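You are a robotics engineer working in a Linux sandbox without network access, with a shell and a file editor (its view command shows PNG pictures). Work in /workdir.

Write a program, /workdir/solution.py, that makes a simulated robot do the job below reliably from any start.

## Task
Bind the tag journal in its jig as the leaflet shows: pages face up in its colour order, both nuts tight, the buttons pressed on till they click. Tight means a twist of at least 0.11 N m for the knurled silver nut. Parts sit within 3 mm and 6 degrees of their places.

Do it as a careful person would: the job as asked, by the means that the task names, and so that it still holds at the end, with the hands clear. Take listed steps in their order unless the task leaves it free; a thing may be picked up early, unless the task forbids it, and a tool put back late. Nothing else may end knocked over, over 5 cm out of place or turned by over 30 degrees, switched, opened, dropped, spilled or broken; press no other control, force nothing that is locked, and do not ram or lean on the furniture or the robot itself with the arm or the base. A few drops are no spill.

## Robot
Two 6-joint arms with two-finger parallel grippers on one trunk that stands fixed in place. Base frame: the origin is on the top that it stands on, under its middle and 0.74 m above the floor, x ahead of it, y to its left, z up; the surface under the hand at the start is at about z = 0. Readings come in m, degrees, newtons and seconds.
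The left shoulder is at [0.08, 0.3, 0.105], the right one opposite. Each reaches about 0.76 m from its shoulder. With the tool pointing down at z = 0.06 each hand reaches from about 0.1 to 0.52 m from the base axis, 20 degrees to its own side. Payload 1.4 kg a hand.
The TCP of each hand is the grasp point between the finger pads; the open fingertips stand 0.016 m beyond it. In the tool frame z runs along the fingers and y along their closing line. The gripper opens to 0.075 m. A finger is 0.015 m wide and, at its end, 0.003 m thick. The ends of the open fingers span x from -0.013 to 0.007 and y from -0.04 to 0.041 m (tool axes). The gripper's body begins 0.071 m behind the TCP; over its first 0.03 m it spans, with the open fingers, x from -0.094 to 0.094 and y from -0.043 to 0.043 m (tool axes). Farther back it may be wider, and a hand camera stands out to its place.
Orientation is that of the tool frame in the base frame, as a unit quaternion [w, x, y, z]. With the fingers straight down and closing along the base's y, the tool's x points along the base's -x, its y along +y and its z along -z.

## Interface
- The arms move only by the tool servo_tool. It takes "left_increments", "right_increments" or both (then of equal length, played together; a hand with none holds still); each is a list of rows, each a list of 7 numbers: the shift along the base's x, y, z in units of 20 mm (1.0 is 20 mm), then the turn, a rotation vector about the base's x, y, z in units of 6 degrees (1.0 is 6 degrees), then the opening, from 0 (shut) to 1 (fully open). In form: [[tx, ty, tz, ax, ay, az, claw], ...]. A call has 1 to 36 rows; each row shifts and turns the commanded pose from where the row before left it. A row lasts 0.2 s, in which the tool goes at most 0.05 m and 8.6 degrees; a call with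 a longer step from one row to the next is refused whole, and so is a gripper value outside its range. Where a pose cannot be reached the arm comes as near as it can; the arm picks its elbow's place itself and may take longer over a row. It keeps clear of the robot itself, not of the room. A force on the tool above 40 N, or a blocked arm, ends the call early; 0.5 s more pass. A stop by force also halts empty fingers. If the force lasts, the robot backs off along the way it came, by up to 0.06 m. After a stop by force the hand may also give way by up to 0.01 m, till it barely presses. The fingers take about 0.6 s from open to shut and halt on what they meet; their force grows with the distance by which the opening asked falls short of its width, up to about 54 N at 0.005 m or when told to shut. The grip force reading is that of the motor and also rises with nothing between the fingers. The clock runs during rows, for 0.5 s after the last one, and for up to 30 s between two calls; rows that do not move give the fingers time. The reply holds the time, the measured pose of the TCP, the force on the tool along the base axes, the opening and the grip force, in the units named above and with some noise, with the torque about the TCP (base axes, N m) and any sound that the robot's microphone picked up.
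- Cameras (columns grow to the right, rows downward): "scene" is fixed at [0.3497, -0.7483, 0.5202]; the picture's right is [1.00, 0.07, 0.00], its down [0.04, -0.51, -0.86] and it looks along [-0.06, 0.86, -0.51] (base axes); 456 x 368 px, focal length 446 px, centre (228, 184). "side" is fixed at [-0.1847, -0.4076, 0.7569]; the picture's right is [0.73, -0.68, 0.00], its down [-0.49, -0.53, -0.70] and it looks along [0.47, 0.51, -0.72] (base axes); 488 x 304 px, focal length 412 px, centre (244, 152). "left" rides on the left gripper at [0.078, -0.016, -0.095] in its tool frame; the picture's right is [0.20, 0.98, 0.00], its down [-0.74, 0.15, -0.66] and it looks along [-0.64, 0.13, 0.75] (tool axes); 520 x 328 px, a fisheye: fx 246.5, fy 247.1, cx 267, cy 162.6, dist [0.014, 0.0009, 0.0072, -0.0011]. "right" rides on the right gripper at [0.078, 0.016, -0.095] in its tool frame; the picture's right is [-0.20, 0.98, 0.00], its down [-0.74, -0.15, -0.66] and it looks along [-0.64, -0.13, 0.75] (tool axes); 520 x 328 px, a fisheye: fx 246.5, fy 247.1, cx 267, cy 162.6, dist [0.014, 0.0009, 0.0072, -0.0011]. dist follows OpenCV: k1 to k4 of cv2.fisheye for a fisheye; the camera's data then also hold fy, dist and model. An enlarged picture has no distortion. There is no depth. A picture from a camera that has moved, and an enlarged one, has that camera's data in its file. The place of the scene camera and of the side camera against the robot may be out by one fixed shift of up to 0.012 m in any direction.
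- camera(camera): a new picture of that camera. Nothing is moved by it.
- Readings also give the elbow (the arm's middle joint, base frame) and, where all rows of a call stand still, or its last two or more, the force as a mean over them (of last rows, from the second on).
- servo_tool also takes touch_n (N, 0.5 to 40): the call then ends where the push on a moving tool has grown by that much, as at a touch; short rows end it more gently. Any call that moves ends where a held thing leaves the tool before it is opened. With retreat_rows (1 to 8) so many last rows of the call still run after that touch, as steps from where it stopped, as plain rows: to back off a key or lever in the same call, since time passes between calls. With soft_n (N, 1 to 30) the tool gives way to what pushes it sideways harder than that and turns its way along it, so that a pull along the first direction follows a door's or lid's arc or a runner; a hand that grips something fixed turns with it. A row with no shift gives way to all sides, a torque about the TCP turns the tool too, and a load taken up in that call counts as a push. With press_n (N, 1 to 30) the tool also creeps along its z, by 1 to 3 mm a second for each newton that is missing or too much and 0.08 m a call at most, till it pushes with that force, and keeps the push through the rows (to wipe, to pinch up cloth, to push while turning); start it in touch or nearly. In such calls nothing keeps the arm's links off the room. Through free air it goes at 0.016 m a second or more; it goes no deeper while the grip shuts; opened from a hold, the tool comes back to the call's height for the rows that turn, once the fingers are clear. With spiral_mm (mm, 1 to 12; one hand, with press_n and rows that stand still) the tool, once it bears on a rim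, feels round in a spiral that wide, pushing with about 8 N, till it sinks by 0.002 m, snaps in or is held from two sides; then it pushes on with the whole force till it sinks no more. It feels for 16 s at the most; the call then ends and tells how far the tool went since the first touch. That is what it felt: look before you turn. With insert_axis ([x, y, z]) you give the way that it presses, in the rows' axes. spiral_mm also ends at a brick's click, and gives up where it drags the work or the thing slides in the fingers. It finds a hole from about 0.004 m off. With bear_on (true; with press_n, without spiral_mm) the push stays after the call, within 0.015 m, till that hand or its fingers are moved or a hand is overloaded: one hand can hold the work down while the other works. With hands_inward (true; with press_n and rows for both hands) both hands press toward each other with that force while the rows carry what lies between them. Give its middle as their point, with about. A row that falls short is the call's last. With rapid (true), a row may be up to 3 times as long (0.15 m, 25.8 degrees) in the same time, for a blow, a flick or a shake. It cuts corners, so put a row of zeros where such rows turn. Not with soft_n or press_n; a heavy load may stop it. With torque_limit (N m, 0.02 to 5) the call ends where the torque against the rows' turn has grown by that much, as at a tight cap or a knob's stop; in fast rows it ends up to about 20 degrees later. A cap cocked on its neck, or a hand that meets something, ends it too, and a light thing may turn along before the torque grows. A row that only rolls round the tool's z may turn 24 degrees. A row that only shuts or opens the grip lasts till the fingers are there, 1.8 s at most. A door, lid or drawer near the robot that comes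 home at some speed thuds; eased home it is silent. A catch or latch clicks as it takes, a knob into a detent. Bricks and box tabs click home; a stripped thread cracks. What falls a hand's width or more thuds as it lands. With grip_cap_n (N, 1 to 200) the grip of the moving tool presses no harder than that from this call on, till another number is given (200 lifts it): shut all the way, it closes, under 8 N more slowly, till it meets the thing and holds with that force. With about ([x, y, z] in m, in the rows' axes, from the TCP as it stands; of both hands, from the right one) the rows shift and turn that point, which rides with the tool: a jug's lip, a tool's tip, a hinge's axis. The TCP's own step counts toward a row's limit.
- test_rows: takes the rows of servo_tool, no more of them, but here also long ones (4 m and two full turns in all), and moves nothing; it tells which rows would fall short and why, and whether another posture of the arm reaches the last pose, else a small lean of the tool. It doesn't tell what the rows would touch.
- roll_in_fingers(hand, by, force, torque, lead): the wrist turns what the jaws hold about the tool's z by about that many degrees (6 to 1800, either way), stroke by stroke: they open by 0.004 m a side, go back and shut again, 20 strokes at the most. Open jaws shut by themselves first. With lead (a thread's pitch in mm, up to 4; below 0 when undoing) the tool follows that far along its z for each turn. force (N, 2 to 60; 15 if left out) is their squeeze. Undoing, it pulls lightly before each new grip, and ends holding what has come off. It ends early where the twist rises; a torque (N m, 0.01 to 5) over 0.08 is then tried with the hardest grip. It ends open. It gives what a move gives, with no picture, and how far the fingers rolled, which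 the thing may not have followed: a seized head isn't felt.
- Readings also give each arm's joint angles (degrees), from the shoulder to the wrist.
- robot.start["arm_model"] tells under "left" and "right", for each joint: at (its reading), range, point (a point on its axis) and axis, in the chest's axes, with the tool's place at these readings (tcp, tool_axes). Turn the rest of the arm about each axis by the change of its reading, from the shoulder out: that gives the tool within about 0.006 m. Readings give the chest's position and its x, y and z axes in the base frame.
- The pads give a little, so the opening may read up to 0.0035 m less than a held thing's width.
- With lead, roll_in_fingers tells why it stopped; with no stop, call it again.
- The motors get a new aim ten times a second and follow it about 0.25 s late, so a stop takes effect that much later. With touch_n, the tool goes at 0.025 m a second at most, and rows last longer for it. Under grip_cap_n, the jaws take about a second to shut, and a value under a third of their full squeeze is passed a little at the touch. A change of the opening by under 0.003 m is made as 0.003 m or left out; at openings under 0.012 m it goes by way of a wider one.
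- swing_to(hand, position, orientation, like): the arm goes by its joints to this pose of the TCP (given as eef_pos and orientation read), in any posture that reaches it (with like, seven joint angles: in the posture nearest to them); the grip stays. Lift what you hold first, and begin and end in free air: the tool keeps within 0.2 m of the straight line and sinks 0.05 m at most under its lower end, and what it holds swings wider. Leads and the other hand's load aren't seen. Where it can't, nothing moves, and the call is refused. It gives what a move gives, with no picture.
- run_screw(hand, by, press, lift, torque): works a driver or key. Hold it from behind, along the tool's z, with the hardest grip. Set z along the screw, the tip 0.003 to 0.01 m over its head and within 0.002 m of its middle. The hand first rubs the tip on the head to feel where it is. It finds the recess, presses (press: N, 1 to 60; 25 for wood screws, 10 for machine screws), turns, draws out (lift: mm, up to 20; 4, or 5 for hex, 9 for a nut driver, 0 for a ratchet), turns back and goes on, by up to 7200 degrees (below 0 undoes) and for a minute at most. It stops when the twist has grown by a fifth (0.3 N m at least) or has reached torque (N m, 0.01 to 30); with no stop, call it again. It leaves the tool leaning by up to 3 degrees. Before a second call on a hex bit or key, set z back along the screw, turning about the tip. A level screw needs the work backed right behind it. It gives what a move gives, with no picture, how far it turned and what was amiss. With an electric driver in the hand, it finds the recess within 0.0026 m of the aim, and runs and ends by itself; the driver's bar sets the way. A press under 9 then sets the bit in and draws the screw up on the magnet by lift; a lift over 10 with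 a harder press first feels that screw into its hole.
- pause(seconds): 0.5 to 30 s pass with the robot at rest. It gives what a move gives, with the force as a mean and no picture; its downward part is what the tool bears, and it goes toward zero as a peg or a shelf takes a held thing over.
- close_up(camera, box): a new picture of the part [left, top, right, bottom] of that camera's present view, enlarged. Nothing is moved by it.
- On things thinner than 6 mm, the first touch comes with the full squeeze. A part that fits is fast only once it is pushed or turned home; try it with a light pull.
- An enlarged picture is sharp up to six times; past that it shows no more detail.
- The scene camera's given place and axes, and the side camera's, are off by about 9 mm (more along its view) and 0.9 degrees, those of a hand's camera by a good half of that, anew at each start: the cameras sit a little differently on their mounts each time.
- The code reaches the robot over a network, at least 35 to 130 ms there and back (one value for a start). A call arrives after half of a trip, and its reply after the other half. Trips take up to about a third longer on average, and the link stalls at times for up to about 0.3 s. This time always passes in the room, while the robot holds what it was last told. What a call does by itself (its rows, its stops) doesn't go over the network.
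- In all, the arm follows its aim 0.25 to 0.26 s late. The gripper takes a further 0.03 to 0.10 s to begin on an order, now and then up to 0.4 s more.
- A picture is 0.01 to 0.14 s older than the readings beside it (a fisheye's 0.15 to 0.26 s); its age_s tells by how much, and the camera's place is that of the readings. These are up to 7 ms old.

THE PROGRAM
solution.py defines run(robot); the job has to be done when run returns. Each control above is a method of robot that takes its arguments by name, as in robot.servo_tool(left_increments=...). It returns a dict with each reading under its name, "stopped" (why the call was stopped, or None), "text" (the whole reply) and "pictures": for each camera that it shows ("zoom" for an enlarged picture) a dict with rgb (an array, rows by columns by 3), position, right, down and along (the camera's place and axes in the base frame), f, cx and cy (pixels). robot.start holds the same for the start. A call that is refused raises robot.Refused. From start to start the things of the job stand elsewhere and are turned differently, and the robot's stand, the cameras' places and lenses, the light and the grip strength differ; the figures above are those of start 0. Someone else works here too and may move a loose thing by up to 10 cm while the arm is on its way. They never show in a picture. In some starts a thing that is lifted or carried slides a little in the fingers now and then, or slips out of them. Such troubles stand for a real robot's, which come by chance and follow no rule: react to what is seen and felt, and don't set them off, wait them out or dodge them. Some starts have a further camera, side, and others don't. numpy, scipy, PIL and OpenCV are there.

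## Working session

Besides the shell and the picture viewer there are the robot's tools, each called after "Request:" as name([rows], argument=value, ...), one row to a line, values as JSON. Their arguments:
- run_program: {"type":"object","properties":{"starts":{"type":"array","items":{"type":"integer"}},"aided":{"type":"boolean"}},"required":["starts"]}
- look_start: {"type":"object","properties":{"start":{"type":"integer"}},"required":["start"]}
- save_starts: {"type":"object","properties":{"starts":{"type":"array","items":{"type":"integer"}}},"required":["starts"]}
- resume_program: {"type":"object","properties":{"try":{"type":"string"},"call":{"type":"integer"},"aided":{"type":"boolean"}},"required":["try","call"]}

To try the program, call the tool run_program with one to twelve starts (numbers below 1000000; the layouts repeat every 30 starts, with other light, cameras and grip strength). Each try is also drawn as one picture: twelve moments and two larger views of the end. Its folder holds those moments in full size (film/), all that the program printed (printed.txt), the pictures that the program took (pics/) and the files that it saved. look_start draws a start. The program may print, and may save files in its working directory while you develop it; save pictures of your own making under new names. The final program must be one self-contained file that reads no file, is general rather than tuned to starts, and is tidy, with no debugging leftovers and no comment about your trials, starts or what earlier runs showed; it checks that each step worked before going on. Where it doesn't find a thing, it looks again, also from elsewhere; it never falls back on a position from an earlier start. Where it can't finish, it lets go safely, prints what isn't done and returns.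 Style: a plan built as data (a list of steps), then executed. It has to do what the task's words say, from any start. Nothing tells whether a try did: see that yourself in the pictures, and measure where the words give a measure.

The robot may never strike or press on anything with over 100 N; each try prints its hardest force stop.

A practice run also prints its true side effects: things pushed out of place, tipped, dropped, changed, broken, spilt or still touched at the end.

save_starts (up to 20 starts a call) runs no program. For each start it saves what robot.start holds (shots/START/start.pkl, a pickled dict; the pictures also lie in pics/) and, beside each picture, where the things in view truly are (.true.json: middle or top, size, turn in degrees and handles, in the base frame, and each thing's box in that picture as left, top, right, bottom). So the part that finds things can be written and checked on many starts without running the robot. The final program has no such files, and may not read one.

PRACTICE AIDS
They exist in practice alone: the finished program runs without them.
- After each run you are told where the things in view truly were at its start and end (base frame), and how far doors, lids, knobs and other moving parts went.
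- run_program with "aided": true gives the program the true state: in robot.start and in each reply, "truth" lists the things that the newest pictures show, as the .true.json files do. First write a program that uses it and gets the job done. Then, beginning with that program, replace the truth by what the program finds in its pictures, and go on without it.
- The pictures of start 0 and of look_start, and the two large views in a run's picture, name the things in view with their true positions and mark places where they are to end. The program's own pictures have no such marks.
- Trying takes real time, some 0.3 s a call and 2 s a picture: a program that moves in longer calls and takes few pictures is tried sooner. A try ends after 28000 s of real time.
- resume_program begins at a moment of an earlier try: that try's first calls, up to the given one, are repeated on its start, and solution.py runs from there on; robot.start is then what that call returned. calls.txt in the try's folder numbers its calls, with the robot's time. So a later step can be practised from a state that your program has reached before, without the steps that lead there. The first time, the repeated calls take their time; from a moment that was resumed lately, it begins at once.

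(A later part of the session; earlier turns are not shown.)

```bash
cd /workdir && cat src/c_vision.py src/d_belief.py src/e_arm.py
```

```text
# ---------------------------------------------------------------- fitting shapes to pictures

def sampled(image, pixels):
    """The image's values at any array of pixel positions."""
    flat = np.clip(pixels, -9, 9999).astype(np.float32).reshape(-1, pixels.shape[-2], 2)
    return cv2.remap(image, flat, None, cv2.INTER_LINEAR).reshape(pixels.shape[:-1] + image.shape[2:])


def toned(rgb):
    """A smoothed picture in which dark edges count about as much as bright ones."""
    return cv2.GaussianBlur(20 * np.sqrt(rgb.astype(np.float32) + 15), (0, 0), 0.8)


def edge_field(image, faint=5.0):
    """For each pixel the edge's strength (0 to 1) as a vector of twice its angle."""
    gx, gy = cv2.Sobel(image, -1, 1, 0, scale=1 / 8), cv2.Sobel(image, -1, 0, 1, scale=1 / 8)
    xx, yy, xy = (gx * gx).sum(2), (gy * gy).sum(2), (gx * gy).sum(2)
    return np.dstack([xx - yy, 2 * xy]) / (xx + yy + faint ** 2)[..., None]


def doubled(normals):
    return np.stack([normals[..., 0] ** 2 - normals[..., 1] ** 2, 2 * normals[..., 0] * normals[..., 1]], -1)


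def spread(shift, angle):
    """A pose's covariance from its standard deviations (one or three each)."""
    return np.diag(np.r_[np.broadcast_to(shift, 3), np.broadcast_to(angle, 3)] ** 2)


def carried(offset):
    """Turns a pose's step into the step of a frame fixed to it at that offset (outer axes)."""
    matrix = np.eye(6)
    matrix[:3, 3:] = np.cross(offset, np.eye(3))
    return matrix


def rotated(rotation):
    return np.kron(np.eye(2), rotation)


Sighting = namedtuple("Sighting", "pose information pull quality share")


class View:
    """A picture with the place of its camera and the solids that may stand in the way."""

    def __init__(self, picture, camera, blockers):
        self.picture, self.camera, self.blockers = picture, camera, blockers
        self.eye = camera[:3, 3]

    def project(self, points):
        return self.picture.project(apply(inverse(self.camera), points))

    def sees(self, points):
        clear = self.picture.shows(self.project(points), 3)
        for shape, T in self.blockers:
            clear &= ~shape.hides(apply(inverse(T), points), apply(inverse(T), self.eye), 0.7 * MM)
        return clear

    def colour(self, points):
        points = points[self.sees(points)]
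        return np.median(sampled(self.picture.rgb, self.project(points)), axis=0) if len(points) > 3 else None

    def _trace(self, samples, T):
        """Pixels and normals of the samples, and how the pixels move with a step of the pose."""
        points = apply(T, samples[:, :3])
        pixels = self.project(points)
        slope = np.stack([self.project(points + axis * 1e-5) - pixels for axis in np.eye(3)], -1) / 1e-5
        along = unit(np.einsum("nij,nj->ni", slope, samples[:, 3:6] @ T[:3, :3].T) + 1e-9)
        motion = np.concatenate([slope, np.cross((points - T[:3, 3])[:, None], slope)], -1)
        return pixels, np.c_[-along[:, 1], along[:, 0]], motion

    def _visible(self, shape, T):
        samples = shape.edges(apply(inverse(T), self.eye))
        clear = self.sees(apply(T, samples[:, :3]))
        return samples[clear], samples[clear, 7].sum() / max(samples[:, 7].sum(), 1)

    def _search(self, samples, T, covariance):
        """The best pose on a grid along the three ways in which the doubt moves the edges most."""
        samples = samples[::1 + len(samples) // 130]
        pixels, normals, motion = self._trace(samples, T)
        root = np.linalg.cholesky(covariance + 1e-14 * np.eye(6))
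        across = np.einsum("ni,nij->nj", normals, motion) @ root
        _, sizes, ways = np.linalg.svd(across / np.sqrt(len(across)), full_matrices=False)
        pitch = max(1.0, sizes[0] / 10, np.prod(sizes[:2]) ** (1 / 2) / 8, np.prod(sizes[:3]) ** (1 / 3) / 3.2)
        counts = (3 * sizes[:3] / pitch).astype(int)
        grid = np.array(list(itertools.product(*[range(-n, n + 1) for n in counts]))) * pitch / sizes[:3]
        grid = grid[np.linalg.norm(grid, axis=1) < 3.3]
        shifts = np.einsum("nij,kj->kni", motion, grid @ ways[:3] @ root.T)
        field = cv2.GaussianBlur(self.picture.field, (0, 0), pitch)
        weights = doubled(normals) * (0.4 + 0.6 * samples[:, 7:])
        scores = (sampled(field, pixels + shifts) * weights).sum((1, 2)) * (1 - 0.015 * (grid ** 2).sum(1))
        return nudged(T, grid[scores.argmax()] @ ways[:3] @ root.T), min(8.0, max(1.5 * pitch, 1.5 * sizes[3], 2.0))

    def _nearest_edges(self, pixels, normals, reach):
        """Offset, strength (0 to 1) and sign of the likeliest edge along each normal."""
        offsets = np.arange(-int(2.5 * reach + 2), int(2.5 * reach + 2) + 0.1, 0.5)
        line = pixels[:, None] + normals[:, None] * offsets[:, None]
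        along = np.c_[normals[:, 1], -normals[:, 0]][:, None]
        lanes = np.array([sampled(self.picture.toned, line + along * k) for k in (-1, 0, 1)])
        change = (lanes[:, :, 2:] - lanes[:, :, :-2]).mean(0)
        size = np.linalg.norm(change, axis=2)
        skew = np.linalg.norm(lanes[2] - lanes[0], axis=2)[:, 2:-2] / 2
        before, here, after, offsets = size[:, :-2], size[:, 1:-1], size[:, 2:], offsets[2:-2]
        faint = np.maximum(4.0, 0.3 * size.max(1, keepdims=True))
        strength = ((here >= before) & (here > after)) * here ** 2 / (here ** 2 + faint ** 2 + 6 * skew ** 2)
        best = np.arange(len(pixels)), (strength * np.exp(-0.5 * (offsets / reach) ** 2)).argmax(1)
        fine = 0.25 * (before - after)[best] / np.minimum((before - 2 * here + after)[best], -1e-6)
        return offsets[best[1]] + np.clip(fine, -0.5, 0.5), strength[best], np.tanh(change[:, 1:-1][best].sum(1) / 30)

    def fit(self, shape, start, covariance):
        """Lays the shape's edges on the picture's, near the start pose. None if too little is in view."""
        samples, share = self._visible(shape, start)
        if samples[:, 7].sum() < 12:
            return None
        T, reach = self._search(samples, start, covariance)
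        prior = np.linalg.inv(covariance + 1e-14 * np.eye(6))
        for stage in (0, 0, 1, 1, 2, 2, 3, 3, 3):
            if stage != 2:
                samples, share = self._visible(shape, T)
            if samples[:, 7].sum() < 12:
                return None
            pixels, normals, motion = self._trace(samples, T)
            scale = np.median(np.linalg.norm(motion[:, :, :3], axis=(1, 2))) * MM / np.sqrt(2)
            close = max(0.9, 0.25 * scale)
            width = close * max(reach / close, 1) ** (1 - stage / 3)
            offsets, strength, sign = self._nearest_edges(pixels, normals, width)
            slopes = np.einsum("ni,nij->nj", normals, motion)
            facing = (np.cross(samples[:, 3:6], EZ) * (apply(inverse(T), self.eye) - samples[:, :3])).sum(1) > 0
            wall = np.abs(slopes[:, :3] @ T[:3, 2] * samples[:, 6]) * facing
            blur = np.hypot(0.7 * width, 0.6 * wall * (wall < 4))
            weights = strength * (0.3 + 0.7 * samples[:, 7]) / (1 + (offsets / blur) ** 2) ** 2 / (1.5 * blur) ** 2
            system = np.c_[slopes, sign, np.ones(len(sign))]
            normal = system.T @ (system * weights[:, None]) + np.diag([0] * 6 + [0.3 ** -2, (0.15 * close) ** -2])
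            biases = np.c_[np.eye(6), -normal[:6, 6:] @ np.linalg.inv(normal[6:, 6:])]
            information, pull = biases @ normal[:, :6], biases @ system.T @ (weights * offsets)
            boost = (width / close) ** 2
            step = np.linalg.solve(boost * information + prior, boost * pull - prior @ between(start, T))
            T = nudged(T, step)
        matched = (np.abs(offsets) < 1.7 * blur) * np.minimum(strength / 0.5, 1)
        return Sighting(T, information, pull - information @ step, np.average(matched, weights=samples[:, 7]), share)

    def from_above(self, height, half=0.32):
        """The edge field of the picture as it falls on a level plane, in 2 mm cells, and their corner."""
        corner = self.eye[:2] + 0.08 * unit(self.camera[:2, 2]) - half
        steps = (np.arange(int(2 * half / MM)) - 0.5) * MM
        points = np.dstack(np.meshgrid(corner[0] + steps, corner[1] + steps, [height]))
        field = edge_field(sampled(self.picture.toned, self.project(points)))
        coarse = points[2::4, 2::4]
        clear = self.sees(coarse.reshape(-1, 3)).reshape(coarse.shape[:2]).astype(np.float32)
        field = cv2.resize(field, None, fx=0.5, fy=0.5, interpolation=cv2.INTER_AREA)
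        return field * cv2.erode(cv2.resize(clear, field.shape[:2]), np.ones((3, 3)))[..., None], corner

    def flat_candidates(self, kind, level):
        """Level poses at which the picture has edges like those of the kind's top, the best first."""
        field, corner = self.from_above(level + kind.height)
        spectrum = fft.fft2(cv2.GaussianBlur(field, (0, 0), 0.9).view(np.complex64)[..., 0])
        samples = kind.shape.samples[kind.shape.samples[:, 7] > 0]
        middle = kind.shape.middle * (1, 1, 0)
        best, yaws = np.zeros(spectrum.shape), np.zeros(spectrum.shape)
        for yaw in np.arange(0, 360 / kind.shape.symmetry, 5 * kind.shape.symmetry) * DEG:
            rotation = turn(EZ * yaw)
            cells = np.round((samples[:, :3] - middle) @ rotation.T / (2 * MM)).astype(int)
            stencil = np.zeros(spectrum.shape, np.complex64)
            np.add.at(stencil, (cells[:, 1], cells[:, 0]), -doubled(samples[:, 3:6] @ rotation.T) @ (1, 1j))
            score = fft.ifft2(spectrum * fft.fft2(stencil).conj()).real / len(samples)
            yaws[score > best], best = yaw, np.maximum(best, score)
        return [flat_pose(*(corner + 2 * MM * np.array([column, row])), level, yaws[row, column]) @ pose(-middle)
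                for row, column in peaks(best, 9, 0.14)[:12]]

    def small_candidates(self, height):
        """Places with edges in all directions within a small patch, the most marked first."""
        field, corner = self.from_above(height)
        strength = np.linalg.norm(field, axis=2)
        mixed = (cv2.GaussianBlur(strength ** 2, (0, 0), 3)
                 - np.linalg.norm(cv2.GaussianBlur(field * strength[..., None], (0, 0), 3), axis=2))
        return [np.r_[corner + 2 * MM * np.array([column, row]), height] for row, column in peaks(mixed, 11, 0.3)]


def peaks(scores, apart, least):
    found = np.argwhere((scores == ndimage.maximum_filter(scores, apart)) & (scores > least))
    return sorted(map(tuple, found), key=lambda cell: -scores[cell])


# ---------------------------------------------------------------- what is known, and how well

class Belief:
    """One Kalman filter over the errors of both arms' geometry and of all things' poses.

    Each owner has a block of the state and a method correct(step). A linear function of the
    state is given as its slopes: a list of (owner, matrix).
    """

    def __init__(self):
        self.covariance = np.zeros((0, 0))
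        self.blocks = {}

    def renew(self, owner, covariance, kept=0.0):
        """Keeps only that share of the owner's error, and adds a fresh one."""
        if owner not in self.blocks:
            self.blocks[owner] = len(self.covariance) + np.arange(len(covariance))
            self.covariance = np.pad(self.covariance, (0, len(covariance)))
        block = self.blocks[owner]
        self.covariance[:, block] *= kept
        self.covariance.T[:, block] *= kept
        self.covariance[np.ix_(block, block)] += covariance

    def recast(self, owner, slopes):
        """The owner's error is from now on this function of the state."""
        change = np.eye(len(self.covariance))
        change[self.blocks[owner]] = self._matrix(slopes)
        self.covariance = change @ self.covariance @ change.T

    def drop(self, owner):
        block = self.blocks.pop(owner)
        self.covariance = np.delete(np.delete(self.covariance, block, 0), block, 1)
        self.blocks = {other: rows - len(block) * (rows > block[0]) for other, rows in self.blocks.items()}

    def _matrix(self, slopes):
        matrix = np.zeros((len(slopes[0][1]), len(self.covariance)))
        for owner, slope in slopes:
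            matrix[:, self.blocks[owner]] += slope
        return matrix

    def doubt(self, slopes):
        matrix = self._matrix(slopes)
        return matrix @ self.covariance @ matrix.T

    def surprise(self, slopes, residual, noise):
        return residual @ np.linalg.solve(self.doubt(slopes) + noise, residual)

    def learn(self, slopes, residual, noise):
        matrix = self._matrix(slopes)
        gain = np.linalg.solve(self.doubt(slopes) + noise, matrix @ self.covariance).T
        rest = np.eye(len(gain)) - gain @ matrix
        self.covariance = rest @ self.covariance @ rest.T + gain @ noise @ gain.T
        for owner, block in self.blocks.items():
            owner.correct(gain[block] @ residual)


def through(matrix, slopes):
    return [(owner, matrix @ slope) for owner, slope in slopes]


class Geometry:
    """Where an arm's tool and camera truly are, given the pose that its motors report."""

    OFFSET, PLAY, SAG, FOOT, MOUNT = (slice(6 * i, 6 * i + 6) for i in range(5))
    PLAY_SIZE = np.array([0.05, 0.07, 0.08, 0.12, 0.12, 0.12]) * DEG

    def __init__(self, chain, belief, read, camera):
        self.chain, self.belief = chain, belief
        self.offset, self.play = np.zeros(6), np.zeros(6)
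        self.sag = np.array([0, 0.04, 0.1, 0.45, 0.3, 0]) * DEG
        self.foot = pose(chain.points[0])
        self.drawn_mount = self.mount = inverse(read) @ camera
        self.read, self.joints = read, chain.joints_for(read)
        lens = rotated(self.mount[:3, :3])
        belief.renew(self, block_diag(
            np.diag(np.array([0.7, 0.7, 1, 1.6, 1.8, 1.8]) * DEG) ** 2,
            np.diag(self.PLAY_SIZE) ** 2,
            np.diag(np.array([0, 0.1, 0.2, 0.4, 0.4, 0]) * DEG) ** 2,
            spread(4 * MM, 0.7 * DEG),
            lens @ spread(np.array([3.5, 3.5, 7]) * MM, 0.4 * DEG) @ lens.T))

    def correct(self, step):
        self.offset += step[self.OFFSET]
        self.play += step[self.PLAY]
        self.sag += step[self.SAG]
        self.foot = nudged(self.foot, step[self.FOOT])
        self.mount = nudged(self.mount, step[self.MOUNT])

    def follow(self, read):
        """Takes a new reading. The farther the joints have gone, the less is known of their play."""
        joints = self.chain.joints_for(read)
        kept = np.ones(30)
        kept[self.PLAY] = np.exp(-np.linalg.norm(joints - self.joints) / (25 * DEG))
        self.play *= kept[self.PLAY]
        self.belief.renew(self, np.diag((1 - kept ** 2) * np.tile(self.PLAY_SIZE, 5) ** 2), kept)
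        self.read, self.joints = read, joints

    def _true(self, joints):
        loads = self.chain.forward(joints)[2]
        T, slopes, _ = self.chain.forward(joints + self.offset + self.play + self.sag * loads)
        T = self.foot @ shifted(T, -self.chain.points[0])
        return T, np.hstack([slopes, slopes, slopes * loads, carried(T[:3, 3] - self.foot[:3, 3]), np.zeros((6, 6))])

    @property
    def tool(self):
        return self._true(self.joints)[0]

    @property
    def camera(self):
        return self.tool @ self.mount

    def slopes(self, place):
        """Of the pose of something that the tool carries at this place."""
        tool, matrix = self._true(self.joints)
        return [(self, carried(place - tool[:3, 3]) @ matrix)]

    def camera_slopes(self, place):
        """Of the pose of something that is fixed to the camera at this place."""
        tool, matrix = self.tool, np.zeros((6, 30))
        matrix[:, self.MOUNT] = carried(place - (tool @ self.mount)[:3, 3]) @ rotated(tool[:3, :3])
        return self.slopes(place) + [(self, matrix)]

    def reading_for(self, goal, rounds=3):
        """The pose that the motors report when the tool truly is at the goal."""
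        read = goal
        for _ in range(rounds):
            read = nudged(read, between(self._true(self.chain.joints_for(read))[0], goal))
        return read


# ---------------------------------------------------------------- one arm

FULL_OPENING, HARDEST_GRIP = 75 * MM, 200
FINGERTIPS = np.array([(-4.8, 0, 16), (7, 0, 16)]) * MM
CLEAR_HEIGHT = 82 * MM                          # of the lowest point of a hand and its load, on the way
ROW_UNITS = np.array([20 * MM] * 3 + [6 * DEG] * 3)
FAST, SLOW, CREEP = 28 * MM, 6 * MM, 1 * MM     # way per row


def line(a, b, spacing, turning=7 * DEG):
    """Evenly spaced poses after a, up to b."""
    step = between(a, b)
    count = int(np.ceil(max(np.linalg.norm(step[:3]) / spacing, np.linalg.norm(step[3:]) / turning, 1)))
    return [nudged(a, step * k / count) for k in range(1, count + 1)]


class Arm:
    """One arm with its gripper and camera. Goals are true poses of the tool."""

    def __init__(self, robot, side, belief):
        self.robot, self.side, self.sense = robot, side, 1 if side == "left" else -1
        self.chain = Chain(robot.start["arm_model"][side], np.array(robot.start["chest position"]))
        self.lens = Picture(robot.start["pictures"][side])
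        self.reply, self.claw, self.held, self.clicks = robot.start, 1.0, None, 0
        self.aim, self.drift = self._reported(), np.zeros(6)
        self.geometry = Geometry(self.chain, belief, self.aim, self.lens.read)

    # -------- sensing

    def reading(self, name):
        return self.reply[f"{self.side}_{name}"]

    def _reported(self):
        return pose(self.reading("eef_pos"), Rotation.from_quat(np.roll(self.reading("orientation"), -1)).as_matrix())

    @property
    def tool(self):
        return self.geometry.tool

    @property
    def thrust(self):
        """The upward force on the tool."""
        return self.reply.get(f"{self.side}_mean force", self.reading("force"))[2]

    def twist(self):
        """The torque on the resting tool about the vertical."""
        replies = [self.reply] + [self._ask(self.robot.pause, seconds=0.5) for _ in range(2)]
        return np.mean([reply[f"{self.side}_moment"][2] for reply in replies])

    def grips(self, thing):
        return -4.5 * MM < self.reading("opening") - thing.kind.width < 3 * MM

    def _ask(self, control, **arguments):
        try:
            reply = control(**arguments)
        except self.robot.Refused as refusal:
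            raise Trouble(f"the robot refused: {refusal}") from refusal
        self.clicks += any(sound in str(reply.get("heard")) for sound in ("snap", "click"))
        return reply

    def picture(self, box=None):
        """A new picture from the hand's camera, or of a box in its view."""
        if box:
            picture = Picture(self._ask(self.robot.close_up, camera=self.side, box=box)["pictures"]["zoom"])
        else:
            picture = Picture(self._ask(self.robot.camera, camera=self.side)["pictures"][self.side])
        self.geometry.follow(picture.read @ inverse(self.geometry.drawn_mount))
        self.drift = between(self._reported(), self.geometry.read)
        return picture

    # -------- reach

    def slack(self, goal):
        rough = self.chain.slack(goal)
        return self.chain.slack(self.geometry.reading_for(goal, rounds=1)) if -10 * DEG < rough < 40 * DEG else rough

    def easy_heading(self, place):
        """The heading with which the hand's roll is in the middle of its range at that place."""
        x, y, _ = self.chain.points[0] - place
        return np.arctan2(y, x)

    def _eased(self, read):
        """The pose, leant as little as is needed to keep the joints off their ends."""
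        axis = unit(np.cross(EZ, read[:3, 3] - self.chain.points[0]))
        leant = (nudged(read, np.r_[0, 0, 0, axis * angle * DEG]) for angle in sorted(range(-50, 51, 2), key=abs))
        return next((T for T in leant if self.chain.slack(T) > 2 * DEG), read)

    def lowest(self, T):
        """The height of the lowest point of the fingers and of what they hold, with the tool at T."""
        load = [apply(self.held.local, self.held.shape.corners)] if self.held else []
        return apply(T, np.vstack([FINGERTIPS] + load))[:, 2].min()

    def above(self, T, height):
        return raised(T, max(0.0, height - self.lowest(T)))

    # -------- moving

    def _servo(self, path, **options):
        """Commands these poses, one a row. Tells whether nothing ended that early."""
        for first in range(0, len(path), 36):
            part = [self.aim] + path[first:first + 36]
            rows = [(between(a, b) / ROW_UNITS).tolist() + [self.claw] for a, b in zip(part, part[1:])]
            self.reply = self._ask(self.robot.servo_tool, **{f"{self.side}_increments": rows}, **options)
            self.geometry.follow(nudged(self._reported(), self.drift))
            cut_short = bool(self.reply["stopped"]) or "out of reach" in self.reply["text"]
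            self.aim = self.geometry.read if cut_short else part[-1]
            if self.held and self.reading("opening") < self.held.kind.width / 2:
                raise Trouble(f"the {self.held.name} slipped out of the fingers")
            if cut_short:
                return False
        return True

    def follow(self, goals, speed=SLOW, **options):
        """Goes through the goals, whatever it touches, and comes to rest."""
        path = [self.aim]
        for goal in goals:
            path += line(path[-1], self.geometry.reading_for(goal), speed)
        return self._servo(path[1:] + path[-1:] * 2, **options)

    def _allow_for_lag(self):
        """Half of what the arm stays off its command in free air is made up for in the next move."""
        self.aim = nudged(self.aim, between(self.aim, self.geometry.read) / 2)

    def glide(self, *goals, speed=SLOW):
        """Goes through the goals in free air."""
        self.follow(goals, speed)
        self._allow_for_lag()

    def push(self, over, step):
        """Goes or presses down by a short step, steering back over that pose."""
        way = 0.6 * between(self.tool, over)
        way[2] = -step
        path = line(self.aim, nudged(self.aim, way), CREEP)
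        self._servo(path + path[-1:] * 2)

    def travel(self, goal):
        """Goes up, across above everything, and down to the goal or the nearest lean that reaches it."""
        for _ in range(3):
            up, over = (self.geometry.reading_for(self.above(T, CLEAR_HEIGHT)) for T in (self.tool, goal))
            start, finish = (self.chain.joints_for(self._eased(T)) for T in (up, over))
            across = [self.above(self.chain.forward(joints)[0], min(self.lowest(up), self.lowest(over)))
                      for joints in np.linspace(start, finish, 2 + int(np.abs(finish - start).max() / (6 * DEG)))]
            end, path = self.geometry.reading_for(goal), [self.aim]
            for T in line(self.aim, up, FAST / 2) + across + [over] + line(over, end, FAST / 2) + [end] * 2:
                path += line(path[-1], self._eased(T), FAST)
            if self._servo(path[1:]):
                self._allow_for_lag()
                if within(self.aim, self.geometry.read, 3 * MM, 2 * DEG):
                    return
            self._servo([self.aim] * 3)
        raise Trouble(f"the {self.side} arm did not get where it was to go")

    def open(self, width=FULL_OPENING):
        claw = float(min(width / FULL_OPENING, 1.0))
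        if claw != self.claw:
            self.claw = claw
            self._servo([self.aim] * 3)

    def grip(self, force):
        self.claw = 0.0
        self._servo([self.aim] * 5, grip_cap_n=force)
```

```bash
cd /workdir && cat src/f_bench.py src/g_reach.py
```

```text
# ---------------------------------------------------------------- the things on the bench

class Thing:
    """Something that has been seen. Its pose is kept in the tool's frame while an arm holds it."""

    def __init__(self, name, shape, local=np.eye(4), holder=None):
        self.name, self.shape, self.local, self.holder = name, shape, local, holder
        self.levelled = self.fitted = False

    def correct(self, step):
        self.local = nudged(self.local, step)

    @property
    def kind(self):
        return PARTS[self.name].kind

    @property
    def round(self):
        return self.shape.symmetry == 0

    @property
    def loose(self):
        return not (self.holder or self.fitted)

    @property
    def pose(self):
        return self.holder.tool @ self.local if self.holder else self.local

    @property
    def middle(self):
        return apply(self.pose, self.shape.middle)

    @property
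    def corners(self):
        return apply(self.pose, self.shape.corners)

    def slopes(self):
        if not self.holder:
            return [(self, np.eye(6))]
        return self.holder.geometry.slopes(self.pose[:3, 3]) + [(self, rotated(self.holder.tool[:3, :3]))]

    def gap(self, points):
        """How far the points are from the thing's outline, seen from above it."""
        flat, corners = apply(inverse(self.pose), points)[..., :2], self.shape.corners[:, :2]
        return np.linalg.norm(flat - flat.clip(corners.min(0), corners.max(0)), axis=-1)


# How far a thing may have moved since it was last seen: not at all, or hardly, a little and much.
UNMOVED = [np.zeros((6, 6))]
MOVED = [spread(0.15 * MM, 0.3 * DEG), spread(1.5 * MM, 3 * DEG), spread(4 * MM, 10 * DEG)]


class Bench:
    """Keeps track of the parts with the hands' cameras."""

    def __init__(self, robot):
        self.belief = Belief()
        self.arms = [Arm(robot, side, self.belief) for side in ("left", "right")]
        self.things, self.stands, self.lost, self.fingers = [], [], {}, {}
        for arm in self.arms:
            self.fingers[arm] = Thing("fingers", fingers_shape(FULL_OPENING), holder=arm)
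            self.belief.renew(self.fingers[arm], spread(0.2 * MM, 0.3 * DEG))

    def named(self, name):
        return [thing for thing in self.things if thing.name == name]

    @property
    def jig(self):
        return self.named("jig")[0]

    def park(self, arm):
        if arm.tool[1, 3] * arm.sense < 0.42 or arm.tool[2, 3] < 0.11:
            arm.travel(pose((0.27, 0.46 * arm.sense, 0.125), hand_down(120 * DEG * arm.sense)))

    def make_way_for(self, arm):
        self.park(self.arms[arm is self.arms[0]])

    # -------- bookkeeping

    def add(self, name, T, covariance, arm):
        """Notes a part that the arm's camera sees at the pose T."""
        thing = Thing(name, PARTS[name].kind.shape, T)
        self.things.append(thing)
        self.belief.renew(thing, covariance)
        self.belief.recast(thing, thing.slopes() + arm.geometry.camera_slopes(T[:3, 3]))
        return thing

    def forget(self, thing):
        self.hand_over(thing, None)
        self.lost[thing.name] = thing.middle
        self.things.remove(thing)
        self.belief.drop(thing)

    def hand_over(self, thing, holder):
        """From now on the thing goes with that arm's tool, or, with None, stays where it is."""
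        T, slopes = thing.pose, thing.slopes()
        if thing.holder:
            thing.holder.held = None
        if holder:
            holder.held = thing
            slopes = through(rotated(holder.tool[:3, :3].T),
                             slopes + through(-np.eye(6), holder.geometry.slopes(T[:3, 3])))
        thing.holder, thing.local, thing.levelled = holder, inverse(holder.tool) @ T if holder else T, False
        self.belief.recast(thing, slopes)

    def attach(self, thing, base, place, covariance):
        """From now on the thing is taken to sit at that place on the base, give or take."""
        thing.local, thing.fitted = base.pose @ place, True
        self.belief.renew(thing, covariance)
        self.belief.recast(thing, thing.slopes() + through(carried(base.pose[:3, :3] @ place[:3, 3]), base.slopes()))

    def unsettle(self, thing, covariance):
        self.belief.renew(thing, covariance, kept=1.0)

    # -------- measuring

    def view(self, arm, picture, subject=None):
        blockers = [(fingers_shape(arm.reading("opening")), arm.tool)]
        blockers += [(thing.shape, thing.pose) for thing in self.things if thing is not subject and not thing.loose]
        if not subject or subject.name not in ("jig", "posts"):
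            blockers += [(JIG.shape, jig.pose) for jig in self.named("jig")]
        return View(picture, arm.geometry.camera, blockers)

    def zoom(self, arm, points, margin=8):
        """An enlarged picture of the part of the camera's view in which the points lie."""
        pixels = arm.lens.project(apply(inverse(arm.geometry.camera), points)).clip(20, arm.lens.size - 20)
        middle, half = (pixels.min(0) + pixels.max(0)) / 2, np.maximum(np.ptp(pixels, axis=0) / 2 + margin, 36)
        return arm.picture(np.clip([middle - half, middle + half], 0, arm.lens.size).astype(int).ravel().tolist())

    def observe(self, arm, picture, thing, moves=UNMOVED, least=0.62, share=0.1):
        """Learns from the thing's edges in the picture. Tells if it is there; None if it is out of view."""
        view, place = self.view(arm, picture, thing), thing.pose[:3, 3]
        slopes = thing.slopes() + through(-np.eye(6), arm.geometry.camera_slopes(place))
        sight = place - view.eye
        pixel = np.linalg.norm(sight) / picture.focal[0]
        floor = spread(0.1 * MM + 0.7 * pixel, 2.5 * DEG) if thing.round else spread(0.06 * MM + 0.25 * pixel, 0.1 * DEG)
        floor[:3, :3] += np.outer(sight, sight) * (0.001 + np.sqrt(floor[0, 0]) / np.ptp(thing.shape.corners[:, 1])) ** 2
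        best, top_merit = None, 0.0
        for rank, move in enumerate(moves):
            sighting = view.fit(thing.shape, thing.pose, 2 * (self.belief.doubt(slopes) + floor + move))
            if sighting is None or sighting.share < share:
                if rank == 0:
                    return None
                continue
            share = max(share, 0.7 * sighting.share)
            sizes, ways = np.linalg.eigh(sighting.information)
            root = (ways * np.sqrt(sizes.clip(1e-3))).T
            residual = root @ between(thing.pose, sighting.pose) + np.linalg.solve(root.T, sighting.pull)
            noise = np.eye(6) + root @ floor @ root.T
            surprise = self.belief.surprise(through(root, slopes), residual, noise + root @ move @ root.T)
            merit = sighting.quality - 0.04 * rank - 0.003 * surprise
            if sighting.quality > least + 0.05 * rank and surprise < 50 and merit > top_merit:
                best, top_merit = (rank, through(root, slopes), residual, noise), merit
            if top_merit > 0.88 and surprise < 15:
                break
        if best is None:
            return False
        self.unsettle(thing, moves[best[0]])
        self.belief.learn(*best[1:])
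        if thing.loose and (best[0] or not thing.levelled):
            self._level(thing)
        return True

    def _level(self, thing):
        """Takes the thing to lie flat on one of the bench's levels, once only one of them suits it."""
        slopes, noise = [(thing, np.eye(6)[2:5])], spread(0.4 * MM, 0.15 * DEG)[2:5, 2:5]
        levels = [JIG_TOP] if thing.name == "jig" else [TABLE_TOP, BOARD_TOP] + [STAND_TOP] * (not thing.round)
        residuals = [np.r_[level - thing.pose[2, 3], np.cross(thing.pose[:3, 2], EZ)[:2]] for level in levels]
        surprises = np.array([self.belief.surprise(slopes, residual, noise) for residual in residuals])
        thing.levelled = surprises.min() < 12 and np.sum(surprises < surprises.min() + 12) == 1
        if thing.levelled:
            self.belief.learn(slopes, residuals[surprises.argmin()], noise)

    def look(self, arm):
        """A wide picture, from which the fingers and the flat things near by are measured again."""
        picture = arm.picture()
        if arm.claw == 1:
            self.observe(arm, picture, self.fingers[arm], least=0.8, share=0.35)
        for thing in self.things:
            if thing.loose and not thing.round and np.linalg.norm(thing.middle - picture.read[:3, 3]) < 0.33:
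                self.observe(arm, picture, thing, least=0.8, share=0.6)
        return picture

    def check(self, arm, thing):
        """Looks closely at a thing and tells whether it is there; follows it if it has moved a little."""
        return bool(self.observe(arm, self.zoom(arm, thing.corners, margin=14), thing, MOVED))


# ---------------------------------------------------------------- searching

# Places from which an arm looks round: x, y to its own side, heading of the camera's side, lean.
FIRST_LOOKS = [(0.30, 0.24, 90, 0), (0.30, 0.11, 90, 0), (0.27, -0.01, 90, 10), (0.17, 0.13, 170, 0),
               (0.30, 0.37, 90, 0)]
FURTHER_LOOKS = [(0.30, 0.40, 180, 0), (0.28, 0.43, 270, 0), (0.26, 0.55, 270, 0), (0.40, 0.45, 180, 0),
                 (0.42, 0.28, 150, 0), (0.40, 0.10, 120, 0), (0.24, 0.22, 180, 0), (0.20, 0.02, 150, 0),
                 (0.14, 0.10, 30, 0), (0.16, 0.50, 240, 0), (0.36, 0.58, 210, 0)]
LOOK_HEIGHT = 0.12


def lookout(arm, x, y, heading, lean):
    return pose((x, y * arm.sense, LOOK_HEIGHT), hand_down(heading * DEG * arm.sense, lean * DEG))


def small_guesses(kinds, spot, eye, depth_doubt):
    """Attempts for round parts seen at a spot: lying flat, or else on a slope or on their side."""
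    flat = [(kind, EZ * yaw * DEG) for kind in kinds for yaw in ((0,) if kind is NUT else (0, 10, 20))]
    tipped = [(kind, (x, y, 0)) for kind in kinds for tilt, count in (((40, 8), (88, 12)) if kind is NUT else ((22, 8),))
              for x, y in ring(0, 0, tilt * DEG, count)]
    along = np.r_[spot - eye, 0, 0, 0] * depth_doubt
    return [([(kind, pose(spot, turn(vector)) @ pose(-kind.shape.middle)) for kind, vector in attitudes],
             spread(4 * MM, np.array(angles) * DEG) + np.outer(along, along))
            for attitudes, angles in ((flat, (5, 5, 3)), (tipped, (12, 12, 12)))]


def own_colour(view, kind, T):
    """The colour that a part at T shows. From the side only a nut is known, by the gleam of its facets."""
    eye = apply(inverse(T), view.eye)
    if not kind.shape.sidelong(eye):
        return view.colour(apply(T, kind.face * (1, 1, eye[2] > 0)))
    side = np.array([[(x, y, z) for z in (3, 5.5, 8)] for x, y in ring(0, 0, 8, 48) if unit(eye[:2]) @ (x, y) > 3])
    shades = sampled(view.picture.rgb, view.project(apply(T, side * MM))).astype(float)
    striped = shades.mean(1).std(0).mean() > 20 + 4 * shades.std(1).mean()
    return np.median(shades, axis=(0, 1)) if kind is NUT and striped else None


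def recognise(view, attempts, names):
    """Name, pose and covariance of the part that fits best in the first attempt in which one fits.

    An attempt is a list of (kind, pose) guesses and their covariance.
    """
    for guesses, covariance in attempts:
        found = []
        for kind, T in guesses:
            sighting = view.fit(kind.shape, T, covariance)
            if sighting and sighting.share > 0.55:
                needed = 0.68 if kind.shape.sidelong(apply(inverse(sighting.pose), view.eye)) else 0.76
                colour = own_colour(view, kind, sighting.pose) if sighting.quality > needed else None
                found += [(sighting.quality, name, sighting.pose, covariance / 4) for name in names
                          if PARTS[name].kind is kind and colour is not None and looks_like(name, colour)]
        if found:
            return max(found, key=lambda entry: entry[0])[1:]
    return None


class Scout:
    """Finds the parts that are missing."""

    def __init__(self, bench):
        self.bench, self.dead_ends = bench, []

    def missing(self):
        return [name for name, part in PARTS.items() if len(self.bench.named(name)) < part.count]

    def _taken(self, place, family, thorough):
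        """Whether a known thing accounts for what is seen at a place; a lost one may lie on top of others."""
        if thorough:
            return any(thing.kind in family and (thing.loose or thing.round)
                       and np.linalg.norm(thing.middle - place) < 14 * MM for thing in self.bench.things)
        return any(thing.gap(place) < 4 * MM for thing in self.bench.things if not thing.holder)

    def _identify(self, arm, attempts):
        """Enlarges a spot and notes the missing part that is there, if there is one."""
        picture = self.bench.zoom(arm, np.vstack([apply(T, kind.shape.corners) for kind, T in attempts[0][0]]))
        best = recognise(self.bench.view(arm, picture), attempts, self.missing())
        if best:
            self.bench.observe(arm, picture, self.bench.add(*best, arm))
        return best is not None

    def _seek_flat(self, arm, picture, family, kinds, thorough):
        tilt = 7 if thorough else 2
        covariance = spread(np.array([3, 3, 7]) * MM, np.array([tilt, tilt, 3]) * DEG)
        view, hints, middle = self.bench.view(arm, picture), [], kinds[0].shape.middle
        for level in JIG_TOP + np.array([0, 18, 36] if thorough else [0]) * MM:
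            for T in view.flat_candidates(kinds[0], level):
                if np.linalg.norm(apply(T, middle) - view.eye) < 0.35 and not self._taken(apply(T, middle), family, thorough):
                    hints += [view.fit(kind.shape, T, covariance) for kind in kinds]
        hints = [hint for hint in hints if hint and hint.share > 0.6 and hint.quality > 0.7]
        tried = []
        for hint in sorted(hints, key=lambda hint: -hint.quality):
            T = arm.geometry.camera @ inverse(view.camera) @ hint.pose
            fresh = not any(within(T, other, 2 * MM, 3 * DEG) for other in tried)
            wanted = any(PARTS[name].kind in kinds for name in self.missing())
            if fresh and wanted and len(tried) < 8 and not self._taken(apply(T, middle), family, thorough):
                self._identify(arm, [([(kind, T) for kind in kinds], covariance)])
                tried.append(T)

    def _seek_small(self, arm, picture, family, kinds, thorough):
        view = self.bench.view(arm, picture)
        spots = [spot for spot in view.small_candidates(BOARD_TOP + 3 * MM)
                 if np.linalg.norm(spot - view.eye) < 0.3 and not self._taken(spot, family, thorough)
                 and sum(np.linalg.norm(spot - tried) < 12 * MM for tried in self.dead_ends) < 3]
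        for spot in spots[:8 if thorough else 5]:
            attempts = small_guesses(kinds, spot, view.eye, 0.08 if thorough else 0.03)
            wanted = any(PARTS[name].kind in kinds for name in self.missing())
            if wanted and not self._taken(spot, family, thorough) and not self._identify(arm, attempts):
                self.dead_ends.append(spot)

    def _seek(self, arm, T, thorough=False):
        """Looks for all that is missing, with the tool at T."""
        self.bench.make_way_for(arm)
        arm.travel(T)
        arm.open()
        picture = self.bench.look(arm)
        for method, family in ((self._seek_flat, [JIG]), (self._seek_flat, [PAGE]), (self._seek_flat, [COVER]),
                               (self._seek_flat, [SPACER, BAR]), (self._seek_small, [NUT, SMALL_BUTTON, LARGE_BUTTON])):
            kinds = [kind for kind in family if any(PARTS[name].kind is kind for name in self.missing())]
            if kinds:
                method(arm, picture, family, kinds, thorough)

    def survey(self):
        bench = self.bench
        for arm, place in itertools.product(bench.arms, FIRST_LOOKS):
            self._seek(arm, lookout(arm, *place))
        for arm, place in itertools.product(bench.arms[::-1], FURTHER_LOOKS):
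            if self.missing():
                self._seek(arm, lookout(arm, *place))
        self.find("jig").shape = FRAME
        bench.stands = [(TAG_STANDS if thing.shape.symmetry == 1 else STRIP_STAND, raised(thing.pose, STAND_TOP - thing.pose[2, 3]))
                        for thing in bench.things if not thing.round and thing.name != "jig" and thing.pose[2, 3] > JIG_TOP]

    def _lookouts(self, place):
        """Arms and poses from which to search: round the place first, then everywhere."""
        general = [(arm, lookout(arm, *spot)) for arm in self.bench.arms for spot in FIRST_LOOKS + FURTHER_LOOKS]
        if place is None:
            return general
        near, arm = [], self.bench.arms[int(place[1] < 0)]
        foot = arm.chain.points[0]
        for angle, back in ((0, 40), (85, 80), (-85, 80), (0, 130), (0, -50)):
            rotation = hand_down(arm.easy_heading(place) + angle * DEG)
            span = (place + rotation[:, 0] * back * MM - foot)[:2]
            position = foot[:2] + unit(span) * np.clip(np.linalg.norm(span), 0.18, 0.42)
            if position[0] > 0.14:
                near.append((arm, pose((*position, LOOK_HEIGHT), rotation)))
        return near + sorted(general, key=lambda entry: np.linalg.norm(apply(entry[1], -0.06 * EX) - place))

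    def find(self, name):
        """A loose part of that name; one that has strayed from its stand comes first."""
        self.dead_ends = []
        for arm, T in self._lookouts(self.bench.lost.get(name)):
            if name in self.missing():
                self._seek(arm, T, thorough=True)
        known = [thing for thing in self.bench.named(name) if thing.loose]
        if not known:
            raise Trouble(f"no {name} is to be seen")
        return min(known, key=lambda thing: (thing.levelled and thing.pose[2, 3] > JIG_TOP, -thing.pose[1, 3]))


# ---------------------------------------------------------------- choosing arm and grasp

# start: the tool's pose on the thing where it lies
Route = namedtuple("Route", "cost arm start opening")
NO_ROUTE = Route(np.inf, None, None, None)
DETOUR_COST = 45


def symmetries(kind):
    """The moves that leave a part looking as it did."""
    count = kind.shape.symmetry or 24
    turns = [flat_pose(0, 0, 0, 2 * np.pi * k / count) for k in range(count)]
    return turns + [T @ swung(kind.shape.middle, EY * np.pi) for T in turns if kind is NUT]


def grasps(thing, T):
    """(cost, the tool's pose in the thing's frame) for the ways to hold a thing that lies at T."""
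    found = []
    for lean in np.arange(-125, 126, 5) * DEG if thing.round else np.arange(-20, 36, 5) * DEG:
        if thing.round:
            pad = thing.shape.middle + EZ * min(abs(lean) / (30 * DEG), 1) * 2 * MM
            found.append((0, pose(pad, hand_down(np.arctan2(T[2, 1], T[2, 0]), lean)) @ pose((-MM, 0, -13.5 * MM))))
            continue
        below = ((0 if thing.kind is BAR else 1.5) + 3 * abs(lean) if T[2, 3] > JIG_TOP else 1) * MM
        for heading, offset in itertools.product((0, np.pi), (0, 12, 25, 50) if thing.shape.symmetry == 1 else (0,)):
            rotation = hand_down(heading, lean)
            x, z = -offset * MM - rotation[0] @ (MM, 0, 13 * MM), -below - (FINGERTIPS @ rotation[2]).min()
            found.append((offset + 5 * (heading == 0), pose((x, 0, z), rotation)))
    return found


def slant(T):
    """The angle, in degrees, between the tool and straight down."""
    return np.arccos(np.clip(-T[2, 2], -1, 1)) / DEG


@lru_cache
def hand_points(*openings):
    """Points on the hand with each of the openings, and the room that is wanted round each point."""
    shapes = [fingers_shape(opening) for opening in openings]
    points = np.vstack([shape.samples[::2, :3] for shape in shapes] + [shape.corners for shape in shapes]
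                       + [np.array(block((50, 100), (-45, 0, 45), [-71])) * MM])
    return points, 3 * MM + 0.25 * (16 * MM - points[:, 2])


class Planner:
    """Weighs the ways to pick a thing up and set it down, by reach, lean and room for the hand."""

    def __init__(self, bench):
        self.bench = bench

    def _obstacles(self, subject):
        jig = self.bench.jig
        return ([(FEET, np.eye(4)), (LEAFLET, jig.pose), (POSTS, jig.pose)] + self.bench.stands
                + [(thing.shape, thing.pose) for thing in self.bench.things if thing is not subject])

    @staticmethod
    def _clearance(points, solids):
        return np.min([shape.distance(apply(inverse(T), points)) for shape, T in solids], axis=0)

    def cost(self, arm, T, thing, opening, lift):
        """Of having the hand round the thing at T, and that much higher. Infinite where it cannot be."""
        if slant(T) > 42 or (slack := min(arm.slack(T), arm.slack(raised(T, lift))) / DEG) < 6:
            return np.inf
        points, room = hand_points(thing.kind.width, opening)
        solids = self._obstacles(thing) + [(TABLE, np.eye(4)), (BOARD, self.bench.jig.pose)]
        crowding = (1 - self._clearance(apply(raised(T, 4 * MM), points), solids) / room).clip(0).max()
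        return slant(T) + 0.5 * max(0, 25 - slack) + 80 * crowding ** 2 if crowding < 1.1 else np.inf

    def placing(self, arm, thing, grasp, seat, lift, tipping=False):
        """The cost and the thing's pose for the easiest way to bring it to the seat with that grasp.

        With tipping, a round part may be let go aslant, to fall upright by itself.
        """
        best = np.inf, None
        for angle in (0, 15, -15, 30, -30) if tipping and thing.round else (0,):
            for symmetry in symmetries(thing.kind) if 2 * abs(angle) < best[0] else []:
                T = seat @ symmetry @ swung(thing.shape.middle, grasp[:3, 1] * angle * DEG)
                T = raised(T, seat[2, 3] - apply(T, thing.shape.corners)[:, 2].min()) if angle else T
                cost = 2 * abs(angle) + self.cost(arm, T @ grasp, thing, thing.kind.width + 10 * MM, lift)
                if cost < best[0]:
                    best = cost, T
        return best

    def _route(self, thing, T, seat, lift, tipping=False):
        """The easiest way for one arm to bring the thing from the pose T to the seat."""
        best = NO_ROUTE
        openings = [(0, thing.kind.width + 18 * MM), (8, thing.kind.width + 8 * MM)]
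        for extra, grasp in sorted(grasps(thing, T), key=lambda entry: entry[0] + 2 * slant(entry[1])):
            starts = [T @ symmetry @ grasp for symmetry in symmetries(thing.kind)]
            for arm in self.bench.arms:
                if extra + min(map(slant, starts)) + 1.5 * min(slant(grasp), 180 - slant(grasp)) >= best.cost:
                    continue
                known = extra + 1.5 * self.placing(arm, thing, grasp, seat, lift, tipping)[0]
                for (narrow, opening), start in itertools.product(openings, starts):
                    if known + narrow + slant(start) < best.cost - 0.5:
                        cost = known + narrow + self.cost(arm, start, thing, opening, 30 * MM)
                        best = min(best, Route(cost, arm, start, opening), key=lambda route: route.cost)
        return best

    def rests(self, thing):
        """Poses at which the thing can be set down for a while, the best for both arms first."""
        bench = self.bench
        if not thing.round:
            others = [other for other in bench.things if other is not thing]
            vacant = [T for shape, T in bench.stands if shape.symmetry == thing.shape.symmetry
                      and all(other.gap(apply(T, thing.kind.face)).min() > 15 * MM for other in others)]
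            return sorted(vacant, key=lambda T: np.linalg.norm(T[:2, 3]))
        found, solids = [], self._obstacles(thing)
        for x, y in itertools.product(np.arange(0.13, 0.42, 0.02), np.arange(-0.18, 0.19, 0.03)):
            around = np.c_[np.vstack([ring(x, y, 30 * MM, 12), (x, y)]), np.zeros(13)]
            on_board = self._clearance(around, [(BOARD, bench.jig.pose)]) < 0
            if on_board.all() or not on_board.any():
                place = np.array([x, y, BOARD_TOP if on_board.all() else TABLE_TOP])
                room = min(self._clearance(place + EZ * 2 * MM, solids), 40 * MM)
                found.append((np.hypot(x - 0.25, y) - 10 * room, pose(place)))
        return [T for _, T in sorted(found, key=lambda entry: entry[0])[:4]]

    def way(self, thing, seat, lift):
        """The route that the thing takes next, and the rest that it leads to if not to the seat."""
        direct = self._route(thing, thing.pose, seat, lift)
        for rest in self.rests(thing) if direct.cost > DETOUR_COST else []:
            if not within(rest, thing.pose, 20 * MM, np.inf) or thing.pose[2, 2] < 0.9:
                first = self._route(thing, thing.pose, rest, 30 * MM, tipping=True)
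                if DETOUR_COST + first.cost < direct.cost:
                    if DETOUR_COST + first.cost + self._route(thing, rest, seat, lift).cost < direct.cost:
                        return first, rest
        return direct, None
```

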